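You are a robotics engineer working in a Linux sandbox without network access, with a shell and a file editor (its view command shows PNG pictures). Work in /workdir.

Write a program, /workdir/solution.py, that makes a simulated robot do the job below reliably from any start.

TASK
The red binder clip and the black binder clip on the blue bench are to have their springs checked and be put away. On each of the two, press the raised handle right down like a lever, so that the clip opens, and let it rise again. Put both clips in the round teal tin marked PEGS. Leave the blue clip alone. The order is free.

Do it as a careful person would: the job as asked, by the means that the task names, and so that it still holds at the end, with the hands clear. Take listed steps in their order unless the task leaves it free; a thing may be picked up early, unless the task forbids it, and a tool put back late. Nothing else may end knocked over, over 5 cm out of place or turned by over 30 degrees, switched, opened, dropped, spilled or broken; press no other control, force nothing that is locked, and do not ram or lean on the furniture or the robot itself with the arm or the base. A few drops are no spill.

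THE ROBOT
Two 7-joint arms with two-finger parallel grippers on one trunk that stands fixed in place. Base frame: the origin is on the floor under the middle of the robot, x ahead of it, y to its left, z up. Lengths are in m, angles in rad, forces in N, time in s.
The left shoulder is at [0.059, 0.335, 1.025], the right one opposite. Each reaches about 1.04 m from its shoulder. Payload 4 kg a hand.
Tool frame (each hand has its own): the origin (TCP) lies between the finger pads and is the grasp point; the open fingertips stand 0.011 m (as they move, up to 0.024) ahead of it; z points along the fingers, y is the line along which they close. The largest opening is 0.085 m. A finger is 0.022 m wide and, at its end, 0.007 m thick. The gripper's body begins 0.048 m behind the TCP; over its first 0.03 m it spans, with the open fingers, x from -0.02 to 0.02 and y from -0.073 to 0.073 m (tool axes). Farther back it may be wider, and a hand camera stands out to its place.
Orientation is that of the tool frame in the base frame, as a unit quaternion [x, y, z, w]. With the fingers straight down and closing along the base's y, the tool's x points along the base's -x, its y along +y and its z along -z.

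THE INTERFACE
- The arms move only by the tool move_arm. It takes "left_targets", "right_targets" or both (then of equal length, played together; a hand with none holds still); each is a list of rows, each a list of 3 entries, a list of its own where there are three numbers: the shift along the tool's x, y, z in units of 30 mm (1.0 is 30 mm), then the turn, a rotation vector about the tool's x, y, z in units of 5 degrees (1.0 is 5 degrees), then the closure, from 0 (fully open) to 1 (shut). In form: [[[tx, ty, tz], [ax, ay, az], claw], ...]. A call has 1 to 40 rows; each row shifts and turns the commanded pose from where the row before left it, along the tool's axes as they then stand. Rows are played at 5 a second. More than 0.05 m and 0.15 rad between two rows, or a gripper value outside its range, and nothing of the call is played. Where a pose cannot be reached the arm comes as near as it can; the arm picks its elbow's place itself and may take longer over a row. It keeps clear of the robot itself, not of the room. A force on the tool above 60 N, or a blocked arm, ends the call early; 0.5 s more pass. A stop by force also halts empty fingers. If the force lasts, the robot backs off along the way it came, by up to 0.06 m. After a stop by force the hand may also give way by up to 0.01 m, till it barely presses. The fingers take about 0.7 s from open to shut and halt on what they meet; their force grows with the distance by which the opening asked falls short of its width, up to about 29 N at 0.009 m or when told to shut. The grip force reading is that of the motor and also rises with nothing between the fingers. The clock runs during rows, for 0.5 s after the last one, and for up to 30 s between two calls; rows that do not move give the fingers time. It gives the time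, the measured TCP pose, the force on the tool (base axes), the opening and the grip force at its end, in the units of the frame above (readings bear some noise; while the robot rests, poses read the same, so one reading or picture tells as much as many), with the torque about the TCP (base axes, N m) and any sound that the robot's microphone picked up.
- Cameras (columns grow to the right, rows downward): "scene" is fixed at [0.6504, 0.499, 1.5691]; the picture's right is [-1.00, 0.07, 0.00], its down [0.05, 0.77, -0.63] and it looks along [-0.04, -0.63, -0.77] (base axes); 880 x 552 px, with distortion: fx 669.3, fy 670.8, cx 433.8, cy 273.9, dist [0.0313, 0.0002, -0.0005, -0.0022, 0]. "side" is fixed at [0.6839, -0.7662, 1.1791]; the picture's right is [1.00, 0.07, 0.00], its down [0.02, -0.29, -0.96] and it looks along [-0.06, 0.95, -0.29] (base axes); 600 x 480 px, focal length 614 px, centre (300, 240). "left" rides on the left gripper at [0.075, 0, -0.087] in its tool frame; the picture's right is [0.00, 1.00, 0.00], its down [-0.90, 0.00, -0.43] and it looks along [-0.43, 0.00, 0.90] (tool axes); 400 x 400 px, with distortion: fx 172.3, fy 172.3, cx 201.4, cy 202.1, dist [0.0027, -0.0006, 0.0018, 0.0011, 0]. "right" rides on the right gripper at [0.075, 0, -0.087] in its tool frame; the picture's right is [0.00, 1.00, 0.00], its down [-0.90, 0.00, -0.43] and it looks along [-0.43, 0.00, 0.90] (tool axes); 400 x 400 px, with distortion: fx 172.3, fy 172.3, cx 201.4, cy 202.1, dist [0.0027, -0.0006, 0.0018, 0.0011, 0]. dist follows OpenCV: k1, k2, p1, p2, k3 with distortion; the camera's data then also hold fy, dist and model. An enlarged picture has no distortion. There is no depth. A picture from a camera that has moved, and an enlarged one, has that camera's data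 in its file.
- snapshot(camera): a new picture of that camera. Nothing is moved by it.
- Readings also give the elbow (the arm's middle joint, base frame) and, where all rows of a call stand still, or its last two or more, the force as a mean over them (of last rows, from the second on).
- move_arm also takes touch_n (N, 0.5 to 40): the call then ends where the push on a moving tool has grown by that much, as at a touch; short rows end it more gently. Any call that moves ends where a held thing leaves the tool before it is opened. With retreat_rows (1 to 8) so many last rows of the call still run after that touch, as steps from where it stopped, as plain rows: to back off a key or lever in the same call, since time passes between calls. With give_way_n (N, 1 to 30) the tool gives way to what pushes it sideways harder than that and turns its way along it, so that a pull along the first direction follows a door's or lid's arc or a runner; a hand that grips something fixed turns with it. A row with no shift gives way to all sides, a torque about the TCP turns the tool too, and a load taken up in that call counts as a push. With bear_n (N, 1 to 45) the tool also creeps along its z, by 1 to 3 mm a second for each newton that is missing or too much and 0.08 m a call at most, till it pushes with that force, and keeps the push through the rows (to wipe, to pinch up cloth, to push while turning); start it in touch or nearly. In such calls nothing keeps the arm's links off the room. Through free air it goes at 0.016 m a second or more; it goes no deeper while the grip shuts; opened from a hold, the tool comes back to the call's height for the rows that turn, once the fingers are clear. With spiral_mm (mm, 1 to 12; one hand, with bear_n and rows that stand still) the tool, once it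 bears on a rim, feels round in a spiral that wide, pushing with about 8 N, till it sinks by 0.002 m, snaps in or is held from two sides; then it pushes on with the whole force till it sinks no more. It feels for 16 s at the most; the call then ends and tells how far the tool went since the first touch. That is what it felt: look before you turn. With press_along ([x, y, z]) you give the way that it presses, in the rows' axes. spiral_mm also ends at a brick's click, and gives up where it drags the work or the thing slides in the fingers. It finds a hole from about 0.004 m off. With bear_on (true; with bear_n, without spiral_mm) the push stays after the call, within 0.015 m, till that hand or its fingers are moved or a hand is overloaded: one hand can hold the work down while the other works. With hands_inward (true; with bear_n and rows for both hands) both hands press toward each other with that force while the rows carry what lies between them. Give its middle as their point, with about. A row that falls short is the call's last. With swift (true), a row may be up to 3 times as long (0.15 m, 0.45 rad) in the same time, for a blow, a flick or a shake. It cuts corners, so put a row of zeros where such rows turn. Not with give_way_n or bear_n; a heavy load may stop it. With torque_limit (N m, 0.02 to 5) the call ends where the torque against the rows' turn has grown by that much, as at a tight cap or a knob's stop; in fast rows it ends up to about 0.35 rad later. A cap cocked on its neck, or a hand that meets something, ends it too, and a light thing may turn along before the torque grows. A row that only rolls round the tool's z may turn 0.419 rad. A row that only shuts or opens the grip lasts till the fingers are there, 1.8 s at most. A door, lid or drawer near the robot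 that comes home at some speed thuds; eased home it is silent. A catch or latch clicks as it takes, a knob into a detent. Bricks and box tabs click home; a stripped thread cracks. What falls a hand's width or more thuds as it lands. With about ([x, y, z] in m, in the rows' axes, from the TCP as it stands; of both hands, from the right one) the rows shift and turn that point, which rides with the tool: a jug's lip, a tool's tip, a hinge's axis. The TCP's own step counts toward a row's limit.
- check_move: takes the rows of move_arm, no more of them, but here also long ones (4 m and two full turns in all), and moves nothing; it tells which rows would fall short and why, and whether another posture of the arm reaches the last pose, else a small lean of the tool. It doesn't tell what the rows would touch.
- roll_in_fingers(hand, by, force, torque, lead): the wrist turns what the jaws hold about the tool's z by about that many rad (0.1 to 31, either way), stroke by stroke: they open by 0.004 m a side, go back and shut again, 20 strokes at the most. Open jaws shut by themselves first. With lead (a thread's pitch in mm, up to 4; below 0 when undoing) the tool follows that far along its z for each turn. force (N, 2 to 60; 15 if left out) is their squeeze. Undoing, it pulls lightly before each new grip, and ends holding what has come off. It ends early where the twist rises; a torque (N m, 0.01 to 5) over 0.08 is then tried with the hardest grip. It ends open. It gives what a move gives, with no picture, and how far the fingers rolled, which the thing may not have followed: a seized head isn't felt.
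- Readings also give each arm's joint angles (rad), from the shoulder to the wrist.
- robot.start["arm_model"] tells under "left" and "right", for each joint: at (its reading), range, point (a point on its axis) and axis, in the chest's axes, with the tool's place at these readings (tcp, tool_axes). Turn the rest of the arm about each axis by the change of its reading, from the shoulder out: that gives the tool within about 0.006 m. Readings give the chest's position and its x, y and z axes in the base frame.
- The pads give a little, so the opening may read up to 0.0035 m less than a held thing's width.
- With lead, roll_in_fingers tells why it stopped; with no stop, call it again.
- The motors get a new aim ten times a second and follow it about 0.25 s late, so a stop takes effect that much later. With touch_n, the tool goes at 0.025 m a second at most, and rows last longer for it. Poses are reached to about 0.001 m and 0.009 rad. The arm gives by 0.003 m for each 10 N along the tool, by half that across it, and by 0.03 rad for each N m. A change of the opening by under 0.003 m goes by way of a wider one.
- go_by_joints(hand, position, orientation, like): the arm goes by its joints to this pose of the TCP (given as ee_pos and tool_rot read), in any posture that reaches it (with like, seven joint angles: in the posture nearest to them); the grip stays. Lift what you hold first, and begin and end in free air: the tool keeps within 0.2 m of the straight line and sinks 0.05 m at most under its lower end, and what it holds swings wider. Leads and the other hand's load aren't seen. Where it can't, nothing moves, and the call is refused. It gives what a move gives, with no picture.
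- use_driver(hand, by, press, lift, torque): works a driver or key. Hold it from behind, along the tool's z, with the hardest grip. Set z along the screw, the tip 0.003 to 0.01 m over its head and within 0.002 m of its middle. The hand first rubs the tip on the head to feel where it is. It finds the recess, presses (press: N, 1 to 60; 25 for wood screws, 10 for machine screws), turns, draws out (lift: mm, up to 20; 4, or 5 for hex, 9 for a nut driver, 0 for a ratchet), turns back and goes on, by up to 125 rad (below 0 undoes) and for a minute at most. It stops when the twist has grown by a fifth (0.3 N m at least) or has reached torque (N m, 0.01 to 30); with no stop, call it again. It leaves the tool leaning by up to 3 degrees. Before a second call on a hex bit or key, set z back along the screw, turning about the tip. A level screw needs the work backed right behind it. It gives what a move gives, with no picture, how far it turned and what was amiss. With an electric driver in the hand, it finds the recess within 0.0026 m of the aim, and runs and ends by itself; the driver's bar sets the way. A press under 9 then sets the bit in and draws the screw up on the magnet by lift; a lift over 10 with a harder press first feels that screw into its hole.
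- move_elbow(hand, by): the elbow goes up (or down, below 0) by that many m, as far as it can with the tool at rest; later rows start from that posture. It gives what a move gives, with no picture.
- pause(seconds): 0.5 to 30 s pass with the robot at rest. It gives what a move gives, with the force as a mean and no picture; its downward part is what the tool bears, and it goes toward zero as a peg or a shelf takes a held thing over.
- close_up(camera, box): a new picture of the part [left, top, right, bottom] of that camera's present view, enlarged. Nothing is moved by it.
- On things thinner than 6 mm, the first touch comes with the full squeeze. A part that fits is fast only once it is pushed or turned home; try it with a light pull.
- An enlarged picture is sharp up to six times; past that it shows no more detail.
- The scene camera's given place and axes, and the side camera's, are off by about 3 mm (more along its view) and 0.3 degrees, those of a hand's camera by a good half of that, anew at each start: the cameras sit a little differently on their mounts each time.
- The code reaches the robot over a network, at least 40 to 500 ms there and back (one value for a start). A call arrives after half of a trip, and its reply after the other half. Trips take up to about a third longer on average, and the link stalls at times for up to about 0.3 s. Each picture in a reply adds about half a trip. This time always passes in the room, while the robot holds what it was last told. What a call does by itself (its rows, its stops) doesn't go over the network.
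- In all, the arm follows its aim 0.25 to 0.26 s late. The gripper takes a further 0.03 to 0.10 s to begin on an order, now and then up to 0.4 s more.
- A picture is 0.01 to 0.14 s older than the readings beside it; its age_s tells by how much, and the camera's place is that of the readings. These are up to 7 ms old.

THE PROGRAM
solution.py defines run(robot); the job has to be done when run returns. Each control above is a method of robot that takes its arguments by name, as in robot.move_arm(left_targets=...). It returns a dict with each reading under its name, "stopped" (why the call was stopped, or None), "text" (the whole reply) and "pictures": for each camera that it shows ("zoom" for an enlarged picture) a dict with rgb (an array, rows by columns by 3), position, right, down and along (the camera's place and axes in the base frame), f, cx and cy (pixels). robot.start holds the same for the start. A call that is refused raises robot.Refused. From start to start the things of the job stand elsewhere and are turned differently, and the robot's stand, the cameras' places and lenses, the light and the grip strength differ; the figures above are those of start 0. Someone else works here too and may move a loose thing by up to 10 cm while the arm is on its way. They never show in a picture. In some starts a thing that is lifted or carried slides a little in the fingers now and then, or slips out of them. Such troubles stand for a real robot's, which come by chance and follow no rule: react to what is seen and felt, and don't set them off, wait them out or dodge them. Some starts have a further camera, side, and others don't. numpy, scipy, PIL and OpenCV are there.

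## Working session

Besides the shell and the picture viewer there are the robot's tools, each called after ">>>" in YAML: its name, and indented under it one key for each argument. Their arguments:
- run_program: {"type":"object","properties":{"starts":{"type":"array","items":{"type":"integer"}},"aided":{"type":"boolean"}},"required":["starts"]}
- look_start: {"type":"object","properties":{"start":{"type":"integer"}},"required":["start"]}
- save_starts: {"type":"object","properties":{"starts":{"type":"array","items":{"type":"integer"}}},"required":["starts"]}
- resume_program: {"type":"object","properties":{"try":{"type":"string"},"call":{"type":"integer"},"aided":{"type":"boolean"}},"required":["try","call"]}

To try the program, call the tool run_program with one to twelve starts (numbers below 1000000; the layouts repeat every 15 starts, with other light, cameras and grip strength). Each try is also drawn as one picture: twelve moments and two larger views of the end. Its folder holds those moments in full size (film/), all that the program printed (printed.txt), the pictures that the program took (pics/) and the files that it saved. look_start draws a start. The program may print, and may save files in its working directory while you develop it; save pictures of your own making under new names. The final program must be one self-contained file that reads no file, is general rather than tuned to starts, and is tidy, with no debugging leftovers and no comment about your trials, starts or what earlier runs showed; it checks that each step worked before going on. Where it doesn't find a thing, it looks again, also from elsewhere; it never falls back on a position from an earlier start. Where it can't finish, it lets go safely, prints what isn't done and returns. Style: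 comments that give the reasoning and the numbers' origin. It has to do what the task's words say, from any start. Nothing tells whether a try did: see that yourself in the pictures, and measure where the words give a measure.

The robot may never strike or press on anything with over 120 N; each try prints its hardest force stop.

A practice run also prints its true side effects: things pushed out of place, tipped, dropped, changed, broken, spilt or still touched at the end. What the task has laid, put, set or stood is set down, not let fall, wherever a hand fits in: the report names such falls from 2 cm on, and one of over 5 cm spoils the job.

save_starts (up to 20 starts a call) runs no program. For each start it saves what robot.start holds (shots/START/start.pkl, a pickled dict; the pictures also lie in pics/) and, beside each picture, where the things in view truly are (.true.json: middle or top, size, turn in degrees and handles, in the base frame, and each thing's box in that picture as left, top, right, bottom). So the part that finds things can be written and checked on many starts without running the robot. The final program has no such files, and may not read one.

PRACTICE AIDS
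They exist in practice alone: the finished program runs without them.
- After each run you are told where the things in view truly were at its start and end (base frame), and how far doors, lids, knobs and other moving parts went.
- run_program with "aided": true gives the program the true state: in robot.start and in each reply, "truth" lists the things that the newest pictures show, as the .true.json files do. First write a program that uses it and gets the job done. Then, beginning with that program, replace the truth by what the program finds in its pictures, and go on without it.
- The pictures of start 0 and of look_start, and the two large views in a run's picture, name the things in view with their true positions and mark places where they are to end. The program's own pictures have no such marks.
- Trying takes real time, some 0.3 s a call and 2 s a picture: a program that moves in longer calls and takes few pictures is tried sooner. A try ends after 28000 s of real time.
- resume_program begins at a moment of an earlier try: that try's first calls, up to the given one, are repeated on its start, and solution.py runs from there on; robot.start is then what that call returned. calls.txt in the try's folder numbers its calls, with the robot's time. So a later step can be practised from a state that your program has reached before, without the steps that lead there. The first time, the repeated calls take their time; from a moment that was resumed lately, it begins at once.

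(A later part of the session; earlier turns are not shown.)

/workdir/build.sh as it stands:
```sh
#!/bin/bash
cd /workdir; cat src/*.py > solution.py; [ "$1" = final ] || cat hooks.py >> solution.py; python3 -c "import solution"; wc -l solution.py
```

>>> run_program:
  starts: [117,118,119,120,121,122,123,124]

```text
start 117: the program ran to its end; ended at 523 s after 259 calls; force stops 0; side effects: none; picture: runs/028_start117/film.png
truly, at the start (base frame, m): red binder clip handle middle [0.897, 0.071, 0.772], turned to -0.0 degrees (shut 0.0, open 32.0); black binder clip handle middle [0.904, -0.155, 0.772], turned to -0.0 degrees (shut 0.0, open 32.0); binder clip middle [0.898, 0.061, 0.772], turned -174.0 degrees; peg tin middle [0.951, -0.045, 0.786], turned -84.0 degrees; binder clip middle [0.894, -0.158, 0.772], turned 103.0 degrees; blue binder clip handle middle [0.694, -0.051, 0.772], turned to -0.0 degrees (shut 0.0, open 32.0); binder clip middle [0.704, -0.051, 0.772], turned -90.0 degrees; black fabric weight middle [0.712, 0.29, 0.766], turned -85.0 degrees; lining roll middle [0.685, 0.487, 0.895], turned 50.0 degrees; ribbon roll middle [0.762, 0.228, 0.774], turned -90.0 degrees
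truly, at the end (base frame, m): red binder clip handle middle [0.94, -0.045, 0.778], turned to -0.0 degrees (shut 0.0, open 32.0); black binder clip handle middle [0.984, -0.034, 0.766], turned to -0.0 degrees (shut 0.0, open 32.0); binder clip middle [0.943, -0.044, 0.768], turned -163.0 degrees; peg tin middle [0.951, -0.045, 0.786], turned -84.0 degrees; binder clip middle [0.982, -0.035, 0.776], turned -162.0 degrees; lining roll middle [0.685, 0.487, 0.895], turned 50.0 degrees; lining roll middle [0.662, 0.553, 0.915], turned -20.0 degrees; black fabric weight middle [0.712, 0.29, 0.766], turned -85.0 degrees; pin tin lid middle [0.826, 0.319, 0.867], turned to -0.0 degrees (shut 0.0, open 120.0); ribbon roll middle [0.762, 0.228, 0.774], turned -90.0 degrees; nozzle cap middle [0.865, 0.25, 0.898], turned -112.0 degrees; pin tin middle [0.83, 0.318, 0.814], turned -105.0 degrees; glue nozzle middle [0.865, 0.25, 0.886], turned -112.0 degrees; blue binder clip handle middle [0.694, -0.051, 0.772], turned to -0.0 degrees (shut 0.0, open 32.0); binder clip middle [0.704, -0.051, 0.772], turned -90.0 degrees; lid middle [0.89, 0.192, 0.923], turned -115.0 degrees
truly, parts that move: red binder clip handle turns from 0 (shut) to 32 (open) degrees: -0 at the start, -0 to 32 on the way, -0 at the end; black binder clip handle turns from 0 (shut) to 32 (open) degrees: -0 at the start, -0 to 32 on the way, -0 at the end; blue binder clip handle turns from 0 (shut) to 32 (open) degrees: -0 at the start, -0 to -0 on the way, -0 at the end; pin tin lid turns from 0 (shut) to 120 (open) degrees: -0 at the start, -0 to -0 on the way, -0 at the end
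The grip on the black clip missed.
The grip on the black clip missed.
The clip slipped out of the fingers.
The black clip: spring checked, in the tin.
The red clip: spring checked, in the tin.

start 118: the program ran to its end; ended at 284 s after 142 calls; force stops 0; side effects: none; picture: runs/028_start118/film.png
truly, at the start (base frame, m): red binder clip handle middle [0.689, -0.027, 0.772], turned to -0.0 degrees (shut 0.0, open 32.0); black binder clip handle middle [0.694, -0.192, 0.772], turned to -0.0 degrees (shut 0.0, open 32.0); binder clip middle [0.681, -0.021, 0.772], turned 54.0 degrees; peg tin middle [0.85, -0.138, 0.786], turned 96.0 degrees; binder clip middle [0.704, -0.195, 0.772], turned -112.0 degrees; lid middle [0.79, 0.192, 0.923], turned -115.0 degrees; blue binder clip handle middle [0.594, -0.051, 0.772], turned to -0.0 degrees (shut 0.0, open 32.0); nozzle cap middle [0.765, 0.25, 0.898], turned -112.0 degrees; binder clip middle [0.604, -0.051, 0.772], turned -90.0 degrees; ribbon roll middle [0.662, 0.228, 0.774], turned -90.0 degrees; black fabric weight middle [0.612, 0.29, 0.766], turned -85.0 degrees; glue nozzle middle [0.765, 0.25, 0.886], turned -112.0 degrees; pin tin lid middle [0.726, 0.319, 0.867], turned to -0.0 degrees (shut 0.0, open 120.0); floral fabric piece middle [0.711, -0.474, 0.773]; lining roll middle [0.585, 0.487, 0.895], turned 50.0 degrees; stiffener bottle middle [0.79, 0.192, 0.844], turned -115.0 degrees
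truly, at the end (base frame, m): red binder clip handle middle [0.82, -0.145, 0.778], turned to -0.0 degrees (shut 0.0, open 32.0); black binder clip handle middle [0.873, -0.133, 0.778], turned to -0.0 degrees (shut 0.0, open 32.0); binder clip middle [0.823, -0.144, 0.768], turned -165.0 degrees; peg tin middle [0.85, -0.138, 0.786], turned 96.0 degrees; binder clip middle [0.87, -0.134, 0.768], turned 15.0 degrees; lining roll middle [0.585, 0.487, 0.895], turned 50.0 degrees; pin tin lid middle [0.726, 0.319, 0.867], turned to -0.0 degrees (shut 0.0, open 120.0); lining roll middle [0.562, 0.553, 0.915], turned -20.0 degrees; black fabric weight middle [0.612, 0.29, 0.766], turned -85.0 degrees; nozzle cap middle [0.765, 0.25, 0.898], turned -112.0 degrees; glue nozzle middle [0.765, 0.25, 0.886], turned -112.0 degrees; ribbon roll middle [0.662, 0.228, 0.774], turned -90.0 degrees; pin tin middle [0.73, 0.318, 0.814], turned -105.0 degrees; lid middle [0.79, 0.192, 0.923], turned -115.0 degrees; spare glue bottle middle [0.765, 0.25, 0.818], turned -112.0 degrees; stiffener bottle middle [0.79, 0.192, 0.844], turned -115.0 degrees
truly, parts that move: red binder clip handle turns from 0 (shut) to 32 (open) degrees: -0 at the start, -0 to 32 on the way, -0 at the end; black binder clip handle turns from 0 (shut) to 32 (open) degrees: -0 at the start, -0 to 32 on the way, -0 at the end; blue binder clip handle turns from 0 (shut) to 32 (open) degrees: -0 at the start, -0 to -0 on the way, -0 at the end; pin tin lid turns from 0 (shut) to 120 (open) degrees: -0 at the start, -0 to -0 on the way, -0 at the end
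The black clip: spring checked, in the tin.
The red clip: spring checked, in the tin.

start 119: the program ran to its end; ended at 291 s after 149 calls; force stops 0; side effects: none; picture: runs/028_start119/film.png
truly, at the start (base frame, m): red binder clip handle middle [0.754, -0.001, 0.772], turned to -0.0 degrees (shut 0.0, open 32.0); black binder clip handle middle [0.755, -0.101, 0.772], turned to -0.0 degrees (shut 0.0, open 32.0); binder clip middle [0.755, 0.009, 0.772], turned -5.0 degrees; peg tin middle [0.954, -0.029, 0.786], turned 83.0 degrees; binder clip middle [0.765, -0.1, 0.772], turned -89.0 degrees; blue binder clip handle middle [0.694, -0.051, 0.772], turned to -0.0 degrees (shut 0.0, open 32.0); binder clip middle [0.704, -0.051, 0.772], turned -90.0 degrees
truly, at the end (base frame, m): red binder clip handle middle [0.941, -0.03, 0.781], turned to -0.0 degrees (shut 0.0, open 32.0); black binder clip handle middle [0.98, -0.022, 0.778], turned to -0.0 degrees (shut 0.0, open 32.0); binder clip middle [0.946, -0.028, 0.773], turned -160.0 degrees; peg tin middle [0.954, -0.029, 0.786], turned 83.0 degrees; binder clip middle [0.982, -0.021, 0.768], turned -161.0 degrees; lining roll middle [0.685, 0.487, 0.895], turned 50.0 degrees; lining roll middle [0.662, 0.553, 0.915], turned -20.0 degrees; black fabric weight middle [0.712, 0.29, 0.766], turned -85.0 degrees; pin tin lid middle [0.826, 0.319, 0.867], turned to -0.0 degrees (shut 0.0, open 120.0); ribbon roll middle [0.762, 0.228, 0.774], turned -90.0 degrees; nozzle cap middle [0.865, 0.25, 0.898], turned -112.0 degrees; pin tin middle [0.83, 0.318, 0.814], turned -105.0 degrees; glue nozzle middle [0.865, 0.25, 0.886], turned -112.0 degrees; blue binder clip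 handle middle [0.694, -0.051, 0.772], turned to -0.0 degrees (shut 0.0, open 32.0); binder clip middle [0.704, -0.051, 0.772], turned -90.0 degrees; lid middle [0.89, 0.192, 0.923], turned -115.0 degrees
truly, parts that move: red binder clip handle turns from 0 (shut) to 32 (open) degrees: -0 at the start, -0 to 32 on the way, -0 at the end; black binder clip handle turns from 0 (shut) to 32 (open) degrees: -0 at the start, -0 to 32 on the way, -0 at the end; blue binder clip handle turns from 0 (shut) to 32 (open) degrees: -0 at the start, -0 to -0 on the way, -0 at the end; pin tin lid turns from 0 (shut) to 120 (open) degrees: -0 at the start, -0 to -0 on the way, -0 at the end
The black clip: spring checked, in the tin.
The red clip: spring checked, in the tin.

start 120: the program ran to its end; ended at 279 s after 147 calls; force stops 0; side effects: none; picture: runs/028_start120/film.png
truly, at the start (base frame, m): red binder clip handle middle [0.74, 0.174, 0.772], turned to -0.0 degrees (shut 0.0, open 32.0); black binder clip handle middle [0.65, -0.09, 0.772], turned to -0.0 degrees (shut 0.0, open 32.0); binder clip middle [0.735, 0.164, 0.772], turned 149.0 degrees; peg tin middle [0.841, -0.037, 0.786], turned 158.0 degrees; binder clip middle [0.657, -0.098, 0.772], turned -141.0 degrees; blue binder clip handle middle [0.594, -0.001, 0.772], turned to -0.0 degrees (shut 0.0, open 32.0); binder clip middle [0.604, -0.001, 0.772], turned -90.0 degrees; lid middle [0.79, 0.242, 0.923], turned -115.0 degrees; ribbon roll middle [0.662, 0.278, 0.774], turned -90.0 degrees; black fabric weight middle [0.612, 0.34, 0.766], turned -85.0 degrees; nozzle cap middle [0.765, 0.3, 0.898], turned -112.0 degrees; glue nozzle middle [0.765, 0.3, 0.886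], turned -112.0 degrees; pin tin lid middle [0.726, 0.369, 0.867], turned to -0.0 degrees (shut 0.0, open 120.0); lining roll middle [0.585, 0.537, 0.895], turned 50.0 degrees; stiffener bottle middle [0.79, 0.242, 0.844], turned -115.0 degrees
truly, at the end (base frame, m): red binder clip handle middle [0.822, -0.028, 0.778], turned to -0.0 degrees (shut 0.0, open 32.0); black binder clip handle middle [0.87, -0.025, 0.778], turned to -0.0 degrees (shut 0.0, open 32.0); binder clip middle [0.825, -0.03, 0.768], turned 151.0 degrees; peg tin middle [0.841, -0.037, 0.786], turned 158.0 degrees; binder clip middle [0.872, -0.024, 0.768], turned -161.0 degrees; lining roll middle [0.585, 0.537, 0.895], turned 50.0 degrees; pin tin lid middle [0.726, 0.369, 0.867], turned to -0.0 degrees (shut 0.0, open 120.0); black fabric weight middle [0.612, 0.34, 0.766], turned -85.0 degrees; nozzle cap middle [0.765, 0.3, 0.898], turned -112.0 degrees; ribbon roll middle [0.662, 0.278, 0.774], turned -90.0 degrees; glue nozzle middle [0.765, 0.3, 0.886], turned -112.0 degrees; lid middle [0.79, 0.242, 0.923], turned -115.0 degrees; pin tin middle [0.73, 0.368, 0.814], turned -105.0 degrees; lining roll middle [0.562, 0.603, 0.915], turned -20.0 degrees; spare glue bottle middle [0.765, 0.3, 0.818], turned -112.0 degrees; floral fabric piece middle [0.711, -0.424, 0.773]
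truly, parts that move: red binder clip handle turns from 0 (shut) to 32 (open) degrees: -0 at the start, -0 to 32 on the way, -0 at the end; black binder clip handle turns from 0 (shut) to 32 (open) degrees: -0 at the start, -0 to 32 on the way, -0 at the end; blue binder clip handle turns from 0 (shut) to 32 (open) degrees: -0 at the start, -0 to -0 on the way, -0 at the end; pin tin lid turns from 0 (shut) to 120 (open) degrees: -0 at the start, -0 to -0 on the way, -0 at the end
The black clip: spring checked, in the tin.
The red clip: spring checked, in the tin.

start 121: the program ran to its end; ended at 321 s after 150 calls; force stops 0; side effects: none; picture: runs/028_start121/film.png
truly, at the start (base frame, m): red binder clip handle middle [0.653, 0.127, 0.772], turned to -0.0 degrees (shut 0.0, open 32.0); black binder clip handle middle [0.67, -0.202, 0.772], turned to -0.0 degrees (shut 0.0, open 32.0); binder clip middle [0.643, 0.124, 0.772], turned 100.0 degrees; peg tin middle [0.914, 0.055, 0.786], turned -164.0 degrees; binder clip middle [0.662, -0.195, 0.772], turned 42.0 degrees; lining roll middle [0.562, 0.553, 0.915], turned -20.0 degrees; lining roll middle [0.585, 0.487, 0.895], turned 50.0 degrees; blue binder clip handle middle [0.594, -0.051, 0.772], turned to -0.0 degrees (shut 0.0, open 32.0); binder clip middle [0.604, -0.051, 0.772], turned -90.0 degrees; white work board middle [0.726, 0.522, 0.762], turned -87.0 degrees; floral fabric piece middle [0.711, -0.474, 0.773]
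truly, at the end (base frame, m): red binder clip handle middle [0.897, 0.059, 0.778], turned to -0.0 degrees (shut 0.0, open 32.0); black binder clip handle middle [0.938, 0.067, 0.778], turned to -0.0 degrees (shut 0.0, open 32.0); binder clip middle [0.9, 0.058, 0.768], turned 158.0 degrees; peg tin middle [0.914, 0.055, 0.786], turned -164.0 degrees; binder clip middle [0.941, 0.068, 0.768], turned -150.0 degrees; lining roll middle [0.585, 0.487, 0.895], turned 50.0 degrees; pin tin lid middle [0.726, 0.319, 0.867], turned to -0.0 degrees (shut 0.0, open 120.0); lining roll middle [0.561, 0.551, 0.915], turned -20.0 degrees; black fabric weight middle [0.612, 0.29, 0.766], turned -85.0 degrees; nozzle cap middle [0.765, 0.25, 0.898], turned -112.0 degrees; glue nozzle middle [0.765, 0.25, 0.886], turned -112.0 degrees; ribbon roll middle [0.662, 0.228, 0.774], turned -90.0 degrees; pin tin middle [0.73, 0.318, 0.814], turned -105.0 degrees; lid middle [0.79, 0.192, 0.923], turned -115.0 degrees; spare glue bottle middle [0.765, 0.25, 0.818], turned -112.0 degrees; stiffener bottle middle [0.79, 0.192, 0.844], turned -115.0 degrees
truly, parts that move: red binder clip handle turns from 0 (shut) to 32 (open) degrees: -0 at the start, -0 to 32 on the way, -0 at the end; black binder clip handle turns from 0 (shut) to 32 (open) degrees: -0 at the start, -0 to 32 on the way, -0 at the end; blue binder clip handle turns from 0 (shut) to 32 (open) degrees: -0 at the start, -0 to -0 on the way, -0 at the end; pin tin lid turns from 0 (shut) to 120 (open) degrees: -0 at the start, -0 to -0 on the way, -0 at the end
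The black clip: spring checked, in the tin.
The red clip: spring checked, in the tin.

start 122: the program ran to its end; ended at 317 s after 149 calls; force stops 0; side effects: none; picture: runs/028_start122/film.png
truly, at the start (base frame, m): red binder clip handle middle [0.83, 0.117, 0.772], turned to -0.0 degrees (shut 0.0, open 32.0); black binder clip handle middle [0.788, -0.069, 0.772], turned to -0.0 degrees (shut 0.0, open 32.0); binder clip middle [0.834, 0.127, 0.772], turned -24.0 degrees; peg tin middle [0.652, -0.109, 0.786], turned 91.0 degrees; binder clip middle [0.779, -0.074, 0.772], turned 116.0 degrees; black fabric weight middle [0.612, 0.34, 0.766], turned -85.0 degrees; ribbon roll middle [0.662, 0.278, 0.774], turned -90.0 degrees; lid middle [0.79, 0.242, 0.923], turned -115.0 degrees; nozzle cap middle [0.765, 0.3, 0.898], turned -112.0 degrees; blue binder clip handle middle [0.594, -0.001, 0.772], turned to -0.0 degrees (shut 0.0, open 32.0); pin tin lid middle [0.726, 0.369, 0.867], turned to -0.0 degrees (shut 0.0, open 120.0); glue nozzle middle [0.765, 0.3, 0.886], turned -112.0 degrees; binder clip middle [0.604, -0.001, 0.772], turned -90.0 degrees; lining roll middle [0.585, 0.537, 0.895], turned 50.0 degrees
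truly, at the end (base frame, m): red binder clip handle middle [0.641, -0.1, 0.778], turned to -0.0 degrees (shut 0.0, open 32.0); black binder clip handle middle [0.678, -0.128, 0.778], turned to -0.0 degrees (shut 0.0, open 32.0); binder clip middle [0.639, -0.098, 0.768], turned -37.0 degrees; peg tin middle [0.652, -0.109, 0.786], turned 91.0 degrees; binder clip middle [0.68, -0.129, 0.768], turned 144.0 degrees; lining roll middle [0.585, 0.537, 0.895], turned 50.0 degrees; pin tin lid middle [0.726, 0.369, 0.867], turned to -0.0 degrees (shut 0.0, open 120.0); black fabric weight middle [0.612, 0.34, 0.766], turned -85.0 degrees; nozzle cap middle [0.765, 0.3, 0.898], turned -112.0 degrees; ribbon roll middle [0.662, 0.278, 0.774], turned -90.0 degrees; glue nozzle middle [0.765, 0.3, 0.886], turned -112.0 degrees; lid middle [0.79, 0.242, 0.923], turned -115.0 degrees; pin tin middle [0.73, 0.368, 0.814], turned -105.0 degrees; lining roll middle [0.562, 0.603, 0.915], turned -20.0 degrees; spare glue bottle middle [0.765, 0.3, 0.818], turned -112.0 degrees; stiffener bottle middle [0.79, 0.242, 0.844], turned -115.0 degrees
truly, parts that move: red binder clip handle turns from 0 (shut) to 32 (open) degrees: -0 at the start, -0 to 32 on the way, -0 at the end; black binder clip handle turns from 0 (shut) to 32 (open) degrees: -0 at the start, -0 to 32 on the way, -0 at the end; blue binder clip handle turns from 0 (shut) to 32 (open) degrees: -0 at the start, -0 to -0 on the way, -0 at the end; pin tin lid turns from 0 (shut) to 120 (open) degrees: -0 at the start, -0 to -0 on the way, -0 at the end
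The black clip: spring checked, in the tin.
The red clip: spring checked, in the tin.

start 123: the program ran to its end; ended at 299 s after 152 calls; force stops 0; side effects: none; picture: runs/028_start123/film.png
truly, at the start (base frame, m): red binder clip handle middle [0.758, 0.211, 0.772], turned to -0.0 degrees (shut 0.0, open 32.0); black binder clip handle middle [0.766, -0.081, 0.772], turned to -0.0 degrees (shut 0.0, open 32.0); binder clip middle [0.768, 0.21, 0.772], turned -102.0 degrees; peg tin middle [0.982, 0.103, 0.786], turned -77.0 degrees; binder clip middle [0.774, -0.089, 0.772], turned -138.0 degrees; lining roll middle [0.612, 0.603, 0.915], turned -20.0 degrees; lining roll middle [0.635, 0.537, 0.895], turned 50.0 degrees; blue binder clip handle middle [0.644, -0.001, 0.772], turned to -0.0 degrees (shut 0.0, open 32.0); binder clip middle [0.654, -0.001, 0.772], turned -90.0 degrees
truly, at the end (base frame, m): red binder clip handle middle [0.972, 0.107, 0.778], turned to -0.0 degrees (shut 0.0, open 32.0); black binder clip handle middle [1.012, 0.092, 0.778], turned to -0.0 degrees (shut 0.0, open 32.0); binder clip middle [0.975, 0.106, 0.768], turned 168.0 degrees; peg tin middle [0.982, 0.103, 0.786], turned -77.0 degrees; binder clip middle [1.015, 0.091, 0.768], turned 163.0 degrees; lining roll middle [0.635, 0.537, 0.895], turned 50.0 degrees; black fabric weight middle [0.662, 0.34, 0.766], turned -85.0 degrees; pin tin lid middle [0.776, 0.369, 0.867], turned to -0.0 degrees (shut 0.0, open 120.0); ribbon roll middle [0.712, 0.278, 0.774], turned -90.0 degrees; lining roll middle [0.612, 0.603, 0.915], turned -20.0 degrees; nozzle cap middle [0.815, 0.3, 0.898], turned -112.0 degrees; glue nozzle middle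 [0.815, 0.3, 0.886], turned -112.0 degrees; lid middle [0.84, 0.242, 0.923], turned -115.0 degrees; pin tin middle [0.78, 0.368, 0.814], turned -105.0 degrees; spare glue bottle middle [0.815, 0.3, 0.818], turned -112.0 degrees; floral fabric piece middle [0.761, -0.424, 0.773]
truly, parts that move: red binder clip handle turns from 0 (shut) to 32 (open) degrees: -0 at the start, -0 to 32 on the way, -0 at the end; black binder clip handle turns from 0 (shut) to 32 (open) degrees: -0 at the start, -0 to 32 on the way, -0 at the end; blue binder clip handle turns from 0 (shut) to 32 (open) degrees: -0 at the start, -0 to -0 on the way, -0 at the end; pin tin lid turns from 0 (shut) to 120 (open) degrees: -0 at the start, -0 to -0 on the way, -0 at the end
The black clip: spring checked, in the tin.
The red clip: spring checked, in the tin.

start 124: the program ran to its end; ended at 320 s after 148 calls; force stops 0; side effects: none; picture: runs/028_start124/film.png
truly, at the start (base frame, m): red binder clip handle middle [0.708, 0.0, 0.772], turned to -0.0 degrees (shut 0.0, open 32.0); black binder clip handle middle [0.668, -0.148, 0.772], turned to -0.0 degrees (shut 0.0, open 32.0); binder clip middle [0.705, 0.01, 0.772], turned 12.0 degrees; peg tin middle [0.848, -0.016, 0.786], turned 171.0 degrees; binder clip middle [0.659, -0.153, 0.772], turned 115.0 degrees; blue binder clip handle middle [0.594, -0.051, 0.772], turned to -0.0 degrees (shut 0.0, open 32.0); binder clip middle [0.604, -0.051, 0.772], turned -90.0 degrees; black fabric weight middle [0.612, 0.29, 0.766], turned -85.0 degrees; ribbon roll middle [0.662, 0.228, 0.774], turned -90.0 degrees; lid middle [0.79, 0.192, 0.923], turned -115.0 degrees; nozzle cap middle [0.765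, 0.25, 0.898], turned -112.0 degrees; glue nozzle middle [0.765, 0.25, 0.886], turned -112.0 degrees; pin tin lid middle [0.726, 0.319, 0.867], turned to -0.0 degrees (shut 0.0, open 120.0); floral fabric piece middle [0.711, -0.474, 0.773]; lining roll middle [0.585, 0.487, 0.895], turned 50.0 degrees; stiffener bottle middle [0.79, 0.192, 0.844], turned -115.0 degrees
truly, at the end (base frame, m): red binder clip handle middle [0.822, -0.003, 0.778], turned to -0.0 degrees (shut 0.0, open 32.0); black binder clip handle middle [0.871, -0.006, 0.778], turned to -0.0 degrees (shut 0.0, open 32.0); binder clip middle [0.824, -0.004, 0.768], turned 157.0 degrees; peg tin middle [0.848, -0.016, 0.786], turned 171.0 degrees; binder clip middle [0.868, -0.007, 0.768], turned 23.0 degrees; lining roll middle [0.585, 0.487, 0.895], turned 50.0 degrees; pin tin lid middle [0.726, 0.319, 0.867], turned to -0.0 degrees (shut 0.0, open 120.0); lining roll middle [0.562, 0.553, 0.915], turned -20.0 degrees; black fabric weight middle [0.612, 0.29, 0.766], turned -85.0 degrees; nozzle cap middle [0.765, 0.25, 0.898], turned -112.0 degrees; ribbon roll middle [0.662, 0.228, 0.774], turned -90.0 degrees; pin tin middle [0.73, 0.318, 0.814], turned -105.0 degrees; lid middle [0.79, 0.192, 0.923], turned -115.0 degrees; spare glue bottle middle [0.765, 0.25, 0.818], turned -112.0 degrees; stiffener bottle middle [0.79, 0.192, 0.844], turned -115.0 degrees; blue binder clip handle middle [0.594, -0.051, 0.772], turned to -0.0 degrees (shut 0.0, open 32.0)
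truly, parts that move: red binder clip handle turns from 0 (shut) to 32 (open) degrees: -0 at the start, -0 to 32 on the way, -0 at the end; black binder clip handle turns from 0 (shut) to 32 (open) degrees: -0 at the start, -0 to 32 on the way, -0 at the end; blue binder clip handle turns from 0 (shut) to 32 (open) degrees: -0 at the start, -0 to -0 on the way, -0 at the end; pin tin lid turns from 0 (shut) to 120 (open) degrees: -0 at the start, -0 to -0 on the way, -0 at the end
The black clip: spring checked, in the tin.
The red clip: spring checked, in the tin.
```

View /workdir/runs/028_start117/film.png

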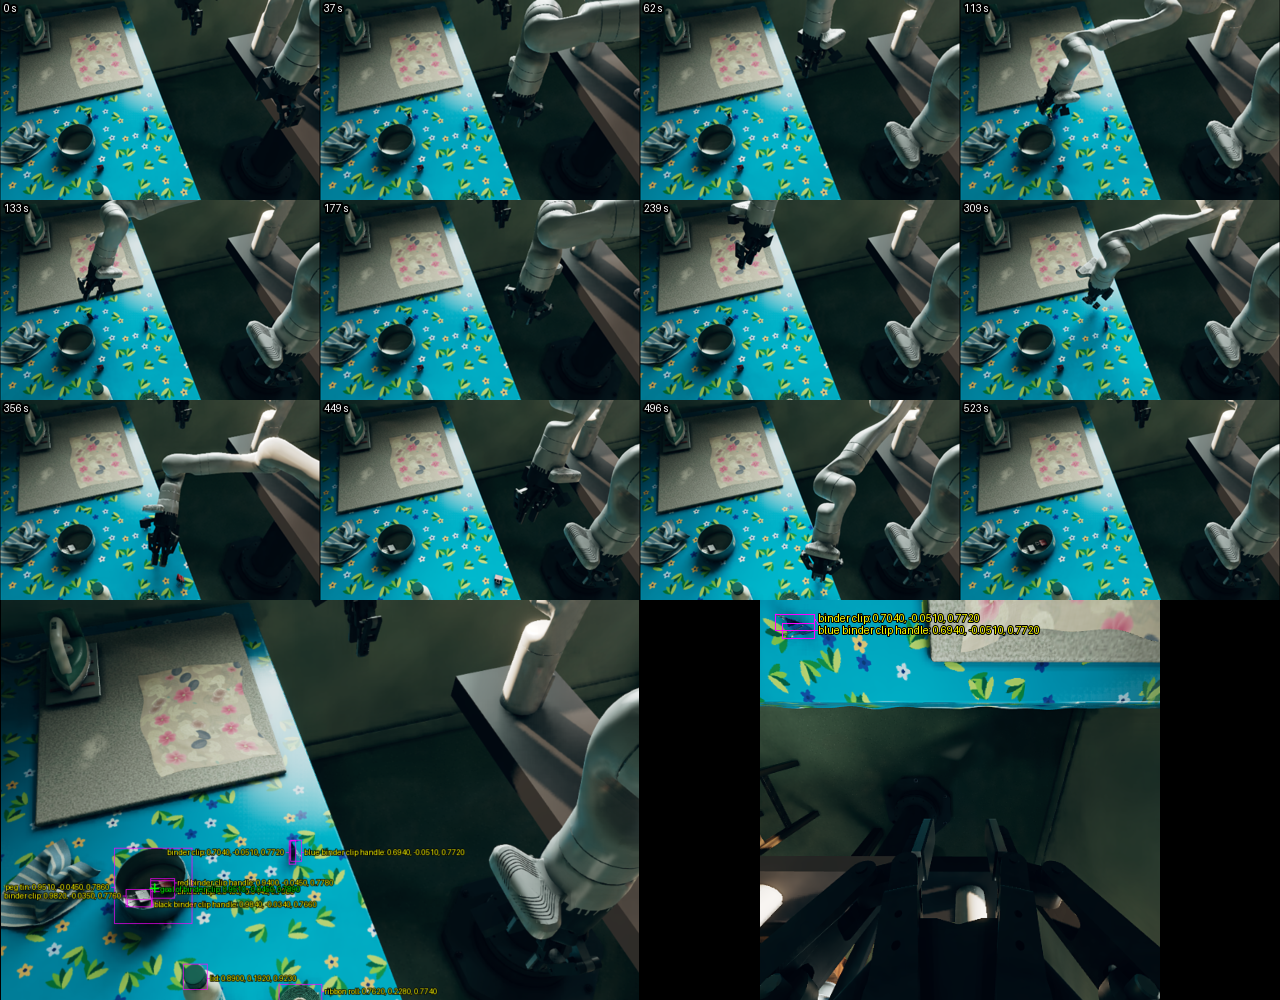

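```bash
cd /workdir/runs/028_start117 && ls; ls pics | grep -v json | tr '\n' ' '; sed -n 44,140p calls.txt | cut -c1-200
```

```text
calls.txt
film
film.png
pics
printed.txt
solution.py
000_left.png 000_right.png 000_scene.png 000_side.png 007_scene.png 010_left.png 013_left.png 015_left.png 017_left.png 020_left.png 022_left.png 024_left.png 027_left.png 032_right.png 035_right.png 037_right.png 039_right.png 042_right.png 044_right.png 046_right.png 049_right.png 053_zoom.png 055_zoom.png 058_zoom.png 062_zoom.png 063_scene.png 067_zoom.png 077_scene.png 080_zoom.png 081_scene.png 084_zoom.png 092_scene.png 093_scene.png 095_left.png 097_left.png 099_left.png 102_left.png 104_left.png 106_left.png 108_left.png 111_left.png 114_right.png 117_right.png 119_right.png 121_right.png 123_right.png 125_right.png 128_right.png 130_right.png 134_zoom.png 137_zoom.png 139_zoom.png 140_scene.png 142_zoom.png 156_scene.png 158_zoom.png 170_scene.png 172_zoom.png 177_scene.png 179_scene.png 180_right.png 186_scene.png 189_zoom.png 190_scene.png 192_zoom.png 204_scene.png 205_scene.png 207_left.png 209_left.png 211_left.png 213_left.png 215_left.png 217_left.png 219_left.png 222_left.png 225_right.png 227_right.png 229_right.png 231_right.png 233_right.png 235_right.png 238_right.png 240_right.png 244_zoom.png 247_zoom.png 249_zoom.png 252_zoom.png 253_scene.png 256_zoom.png 268_scene.png 271_zoom.png 277_scene.png 279_scene.png 280_right.png 287_scene.png 289_zoom.png 44 84.8 s move_arm
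45 84.9 s close_up
46 87.6 s move_arm
47 87.7 s close_up
48 90.8 s move_arm
49 93.9 s move_arm
50 94.1 s close_up
51 96.5 s snapshot
52 101.5 s move_arm
53 106.2 s move_arm
54 106.3 s close_up
55 109.8 s move_arm
56 110.7 s move_arm
57 113.3 s move_arm
58 114.8 s move_arm
59 116.2 s move_arm
60 117.9 s move_arm
61 122.6 s move_arm
62 122.8 s snapshot
63 131.4 s move_arm
64 131.5 s close_up
65 132.9 s snapshot
66 142.2 s move_arm
67 142.3 s close_up
68 145.6 s move_arm
69 148.3 s move_arm
70 149.9 s move_arm
71 151.6 s move_arm
72 153.4 s move_arm
73 157.1 s move_arm
74 157.3 s snapshot
75 157.6 s snapshot
76 160.2 s move_arm
77 160.4 s snapshot
78 163.1 s move_arm
79 163.3 s snapshot
80 165.2 s move_arm
81 165.4 s snapshot
82 167.1 s move_arm
83 167.2 s snapshot
84 169.4 s move_arm
85 169.5 s snapshot
86 171.2 s move_arm
87 171.4 s snapshot
88 174.2 s move_arm
89 174.3 s snapshot
90 177.2 s move_arm
91 177.4 s snapshot
92 182.3 s move_arm
93 184.4 s move_arm
94 184.6 s snapshot
95 187.5 s move_arm
96 187.6 s snapshot
97 189.6 s move_arm
98 189.7 s snapshot
99 191.4 s move_arm
100 191.6 s snapshot
101 194.5 s move_arm
102 194.6 s snapshot
103 196.2 s move_arm
104 196.4 s snapshot
105 199.8 s move_arm
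106 200.0 s snapshot
107 203.5 s move_arm
108 203.7 s snapshot
109 209.4 s move_arm
110 226.4 s move_arm
111 226.5 s close_up
112 231.1 s move_arm
113 233.6 s move_arm
114 233.8 s close_up
115 236.5 s move_arm
116 236.7 s close_up
117 238.9 s snapshot
118 246.7 s move_arm
119 246.9 s close_up
120 250.5 s move_arm
121 252.9 s move_arm
122 254.6 s move_arm
123 255.9 s move_arm
124 258.4 s move_arm
125 259.2 s move_arm
126 260.1 s move_arm
127 262.7 s move_arm
128 264.2 s move_arm
129 267.2 s move_arm
130 268.7 s move_arm
131 268.9 s snapshot
132 273.4 s move_arm
133 273.6 s close_up
134 276.0 s move_arm
135 278.2 s move_arm
136 280.9 s move_arm
137 281.8 s move_arm
138 284.5 s move_arm
139 287.1 s move_arm
140 289.8 s move_arm
```

```bash
cd /workdir && ./build.sh; for r in runs/*_start{12,27,42,57,72,102}; do [ -f $r/log.txt ] && { echo == $r; grep -A11 '>> lay (black' $r/log.txt | head -13 | cut -c1-175; }; done
```

```text
1472 solution.py
== runs/009_start27
== runs/010_start27
== runs/013_start27
>> lay (black)
   plan_laying () = ((opt(7.4 right [0.8928 -0.1763 0.7911 tw104 ln23,6]) [0.0160 -0.0000 0.0215 tw0 ln0,1]) [0.7128 -0.1651 0.7949 tw34 ln12,-40] lying(0.7350,-0.1650,30)) 0.
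>> pick (black opt(7.4 right [0.8928 -0.1763 0.7911 tw104 ln23,6]))
     #50 r 14 [0.8659 -0.1801 0.8551 tw104 ln23,6] w37.7 F1  
     #51 zoom  red b ax[0.0, 0.0, -1.0] now-0.0 black ax[0.0, 0.0, -1.0] now-0.0 clip[0.898, 0.061, 0.772] y-174 t0 clip[0.894, -0.158, 0.772] y103 t0 clip[0.704, -0.051, 0.77
   fit_clip () = (0.7326 standing(0.8977,-0.1517,104)) 0.7s
   clip_colour () = black 0.0s
     #52 r 3 [0.8841 -0.1784 0.8180 tw104 ln23,6] w37.7 F1  
     #53 r 1 [0.8836 -0.1801 0.8151 tw104 ln23,5] w37.7 F1  
     #54 r 9 [0.8944 -0.1760 0.7906 tw104 ln23,6] w37.7 F1 {'touch_n': 3} 
   lower (right [0.8946 -0.1761 0.7911 tw104 ln23,6]) = -0.0004 0.0s
     #55 r 3 [0.8950 -0.1766 0.7919 tw104 ln23,6] w24.3 F3  
== runs/019_start57
>> lay (black dict)
   plan_laying () = (opt(7.4 right [0.8928 -0.1757 0.7923 tw104 ln23,6]) lying(0.7350,-0.1650,60)) 0.1s
     #51 r 19 [0.8659 -0.1836 0.8560 tw104 ln23,6] w38.2 F2  
     #52 zoom  clip[0.898, 0.061, 0.772] y-174 t0 tin[0.951, -0.045] clip[0.894, -0.158, 0.772] y103 t0 clip[0.704, -0.051, 0.772] y-90 t0
   fit_clip () = (0.7245 standing(0.8964,-0.1501,104) -0.1349 0.0606) 0.9s
     #53 r 9 [0.8818 -0.1763 0.8183 tw103 ln23,6] w38.2 F1 {'touch_n': 3} 
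     #54 r 10 [0.8932 -0.1738 0.7907 tw104 ln23,6] w38.2 F1 {'touch_n': 3} 
   lower ([0.8933 -0.1745 0.7923 tw104 ln23,6]) = -0.0015 0.0s
     #55 r 3 [0.8935 -0.1741 0.7915 tw104 ln23,6] w21.5 F2  
     #56 r 3 [0.8851 -0.1773 0.8105 tw104 ln23,6] w21.5 F1  
     #57 r 11 [0.7150 -0.1756 0.8257 tw65 ln30,-29] w21.5 F1  
     #58 r 1 [0.7175 -0.1762 0.8223 tw65 ln30,-29] w21.5 F1 {'touch_n': 3} 
== runs/022_start102
>> lay (black dict)
   plan_laying () = (opt(7.4 right [0.8930 -0.1764 0.7926 tw104 ln23,6]) lying(0.7350,-0.1650,60)) 0.1s
     #51 r 19 [0.8640 -0.1834 0.8525 tw104 ln23,6] w38.0 F1  
     #52 zoom 
   fit_clip () = (0.7317 standing(0.8973,-0.1512,104) -0.1075 0.0586) 0.9s
     #53 r 8 [0.8829 -0.1785 0.8187 tw104 ln23,5] w38.0 F1 {'touch_n': 3} 
     #54 r 10 [0.8940 -0.1761 0.7917 tw104 ln23,6] w38.0 F0 {'touch_n': 3} 
   lower ([0.8942 -0.1756 0.7926 tw104 ln23,6]) = -0.00066 0.0s
     #55 r 3 [0.8940 -0.1764 0.7931 tw104 ln24,6] w21.6 F3  
     #56 r 3 [0.8854 -0.1779 0.8099 tw104 ln23,6] w21.7 F0  
     #57 r 11 [0.7169 -0.1745 0.8241 tw64 ln30,-29] w21.7 F0  
     #58 r 1 [0.7136 -0.1772 0.8244 tw65 ln31,-29] w21.7 F1 {'touch_n': 3} 
```

>>> run_program:
  starts: [117]
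  aided: true

```text
start 117: the program ran to its end; ended at 607 s after 284 calls; force stops 0; side effects: none; picture: runs/029_start117/film.png
truly, at the start (base frame, m): red binder clip handle middle [0.897, 0.071, 0.772], turned to -0.0 degrees (shut 0.0, open 32.0); black binder clip handle middle [0.904, -0.155, 0.772], turned to -0.0 degrees (shut 0.0, open 32.0); binder clip middle [0.898, 0.061, 0.772], turned -174.0 degrees; peg tin middle [0.951, -0.045, 0.786], turned -84.0 degrees; binder clip middle [0.894, -0.158, 0.772], turned 103.0 degrees; blue binder clip handle middle [0.694, -0.051, 0.772], turned to -0.0 degrees (shut 0.0, open 32.0); binder clip middle [0.704, -0.051, 0.772], turned -90.0 degrees; black fabric weight middle [0.712, 0.29, 0.766], turned -85.0 degrees; lining roll middle [0.685, 0.487, 0.895], turned 50.0 degrees; ribbon roll middle [0.762, 0.228, 0.774], turned -90.0 degrees
truly, at the end (base frame, m): red binder clip handle middle [0.936, -0.046, 0.778], turned to -0.0 degrees (shut 0.0, open 32.0); black binder clip handle middle [0.983, -0.037, 0.766], turned to -0.0 degrees (shut 0.0, open 32.0); binder clip middle [0.938, -0.045, 0.768], turned -160.0 degrees; peg tin middle [0.951, -0.045, 0.786], turned -84.0 degrees; binder clip middle [0.981, -0.037, 0.776], turned -169.0 degrees; lining roll middle [0.685, 0.487, 0.895], turned 50.0 degrees; lining roll middle [0.662, 0.553, 0.915], turned -20.0 degrees; black fabric weight middle [0.712, 0.29, 0.766], turned -85.0 degrees; pin tin lid middle [0.826, 0.319, 0.867], turned to -0.0 degrees (shut 0.0, open 120.0); ribbon roll middle [0.762, 0.228, 0.774], turned -90.0 degrees; nozzle cap middle [0.865, 0.25, 0.898], turned -112.0 degrees;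 pin tin middle [0.83, 0.318, 0.814], turned -105.0 degrees; glue nozzle middle [0.865, 0.25, 0.886], turned -112.0 degrees; blue binder clip handle middle [0.694, -0.051, 0.772], turned to -0.0 degrees (shut 0.0, open 32.0); binder clip middle [0.704, -0.051, 0.772], turned -90.0 degrees; lid middle [0.89, 0.192, 0.923], turned -115.0 degrees
truly, parts that move: red binder clip handle turns from 0 (shut) to 32 (open) degrees: -0 at the start, -0 to 32 on the way, -0 at the end; black binder clip handle turns from 0 (shut) to 32 (open) degrees: -0 at the start, -0 to 32 on the way, -0 at the end; blue binder clip handle turns from 0 (shut) to 32 (open) degrees: -0 at the start, -0 to -0 on the way, -0 at the end; pin tin lid turns from 0 (shut) to 120 (open) degrees: -0 at the start, -0 to -0 on the way, -0 at the end
The grip on the black clip missed.
The grip on the black clip missed.
The grip on the black clip missed.
The clip slipped out of the fingers.
The black clip: spring checked, in the tin.
The red clip: spring checked, in the tin.
```

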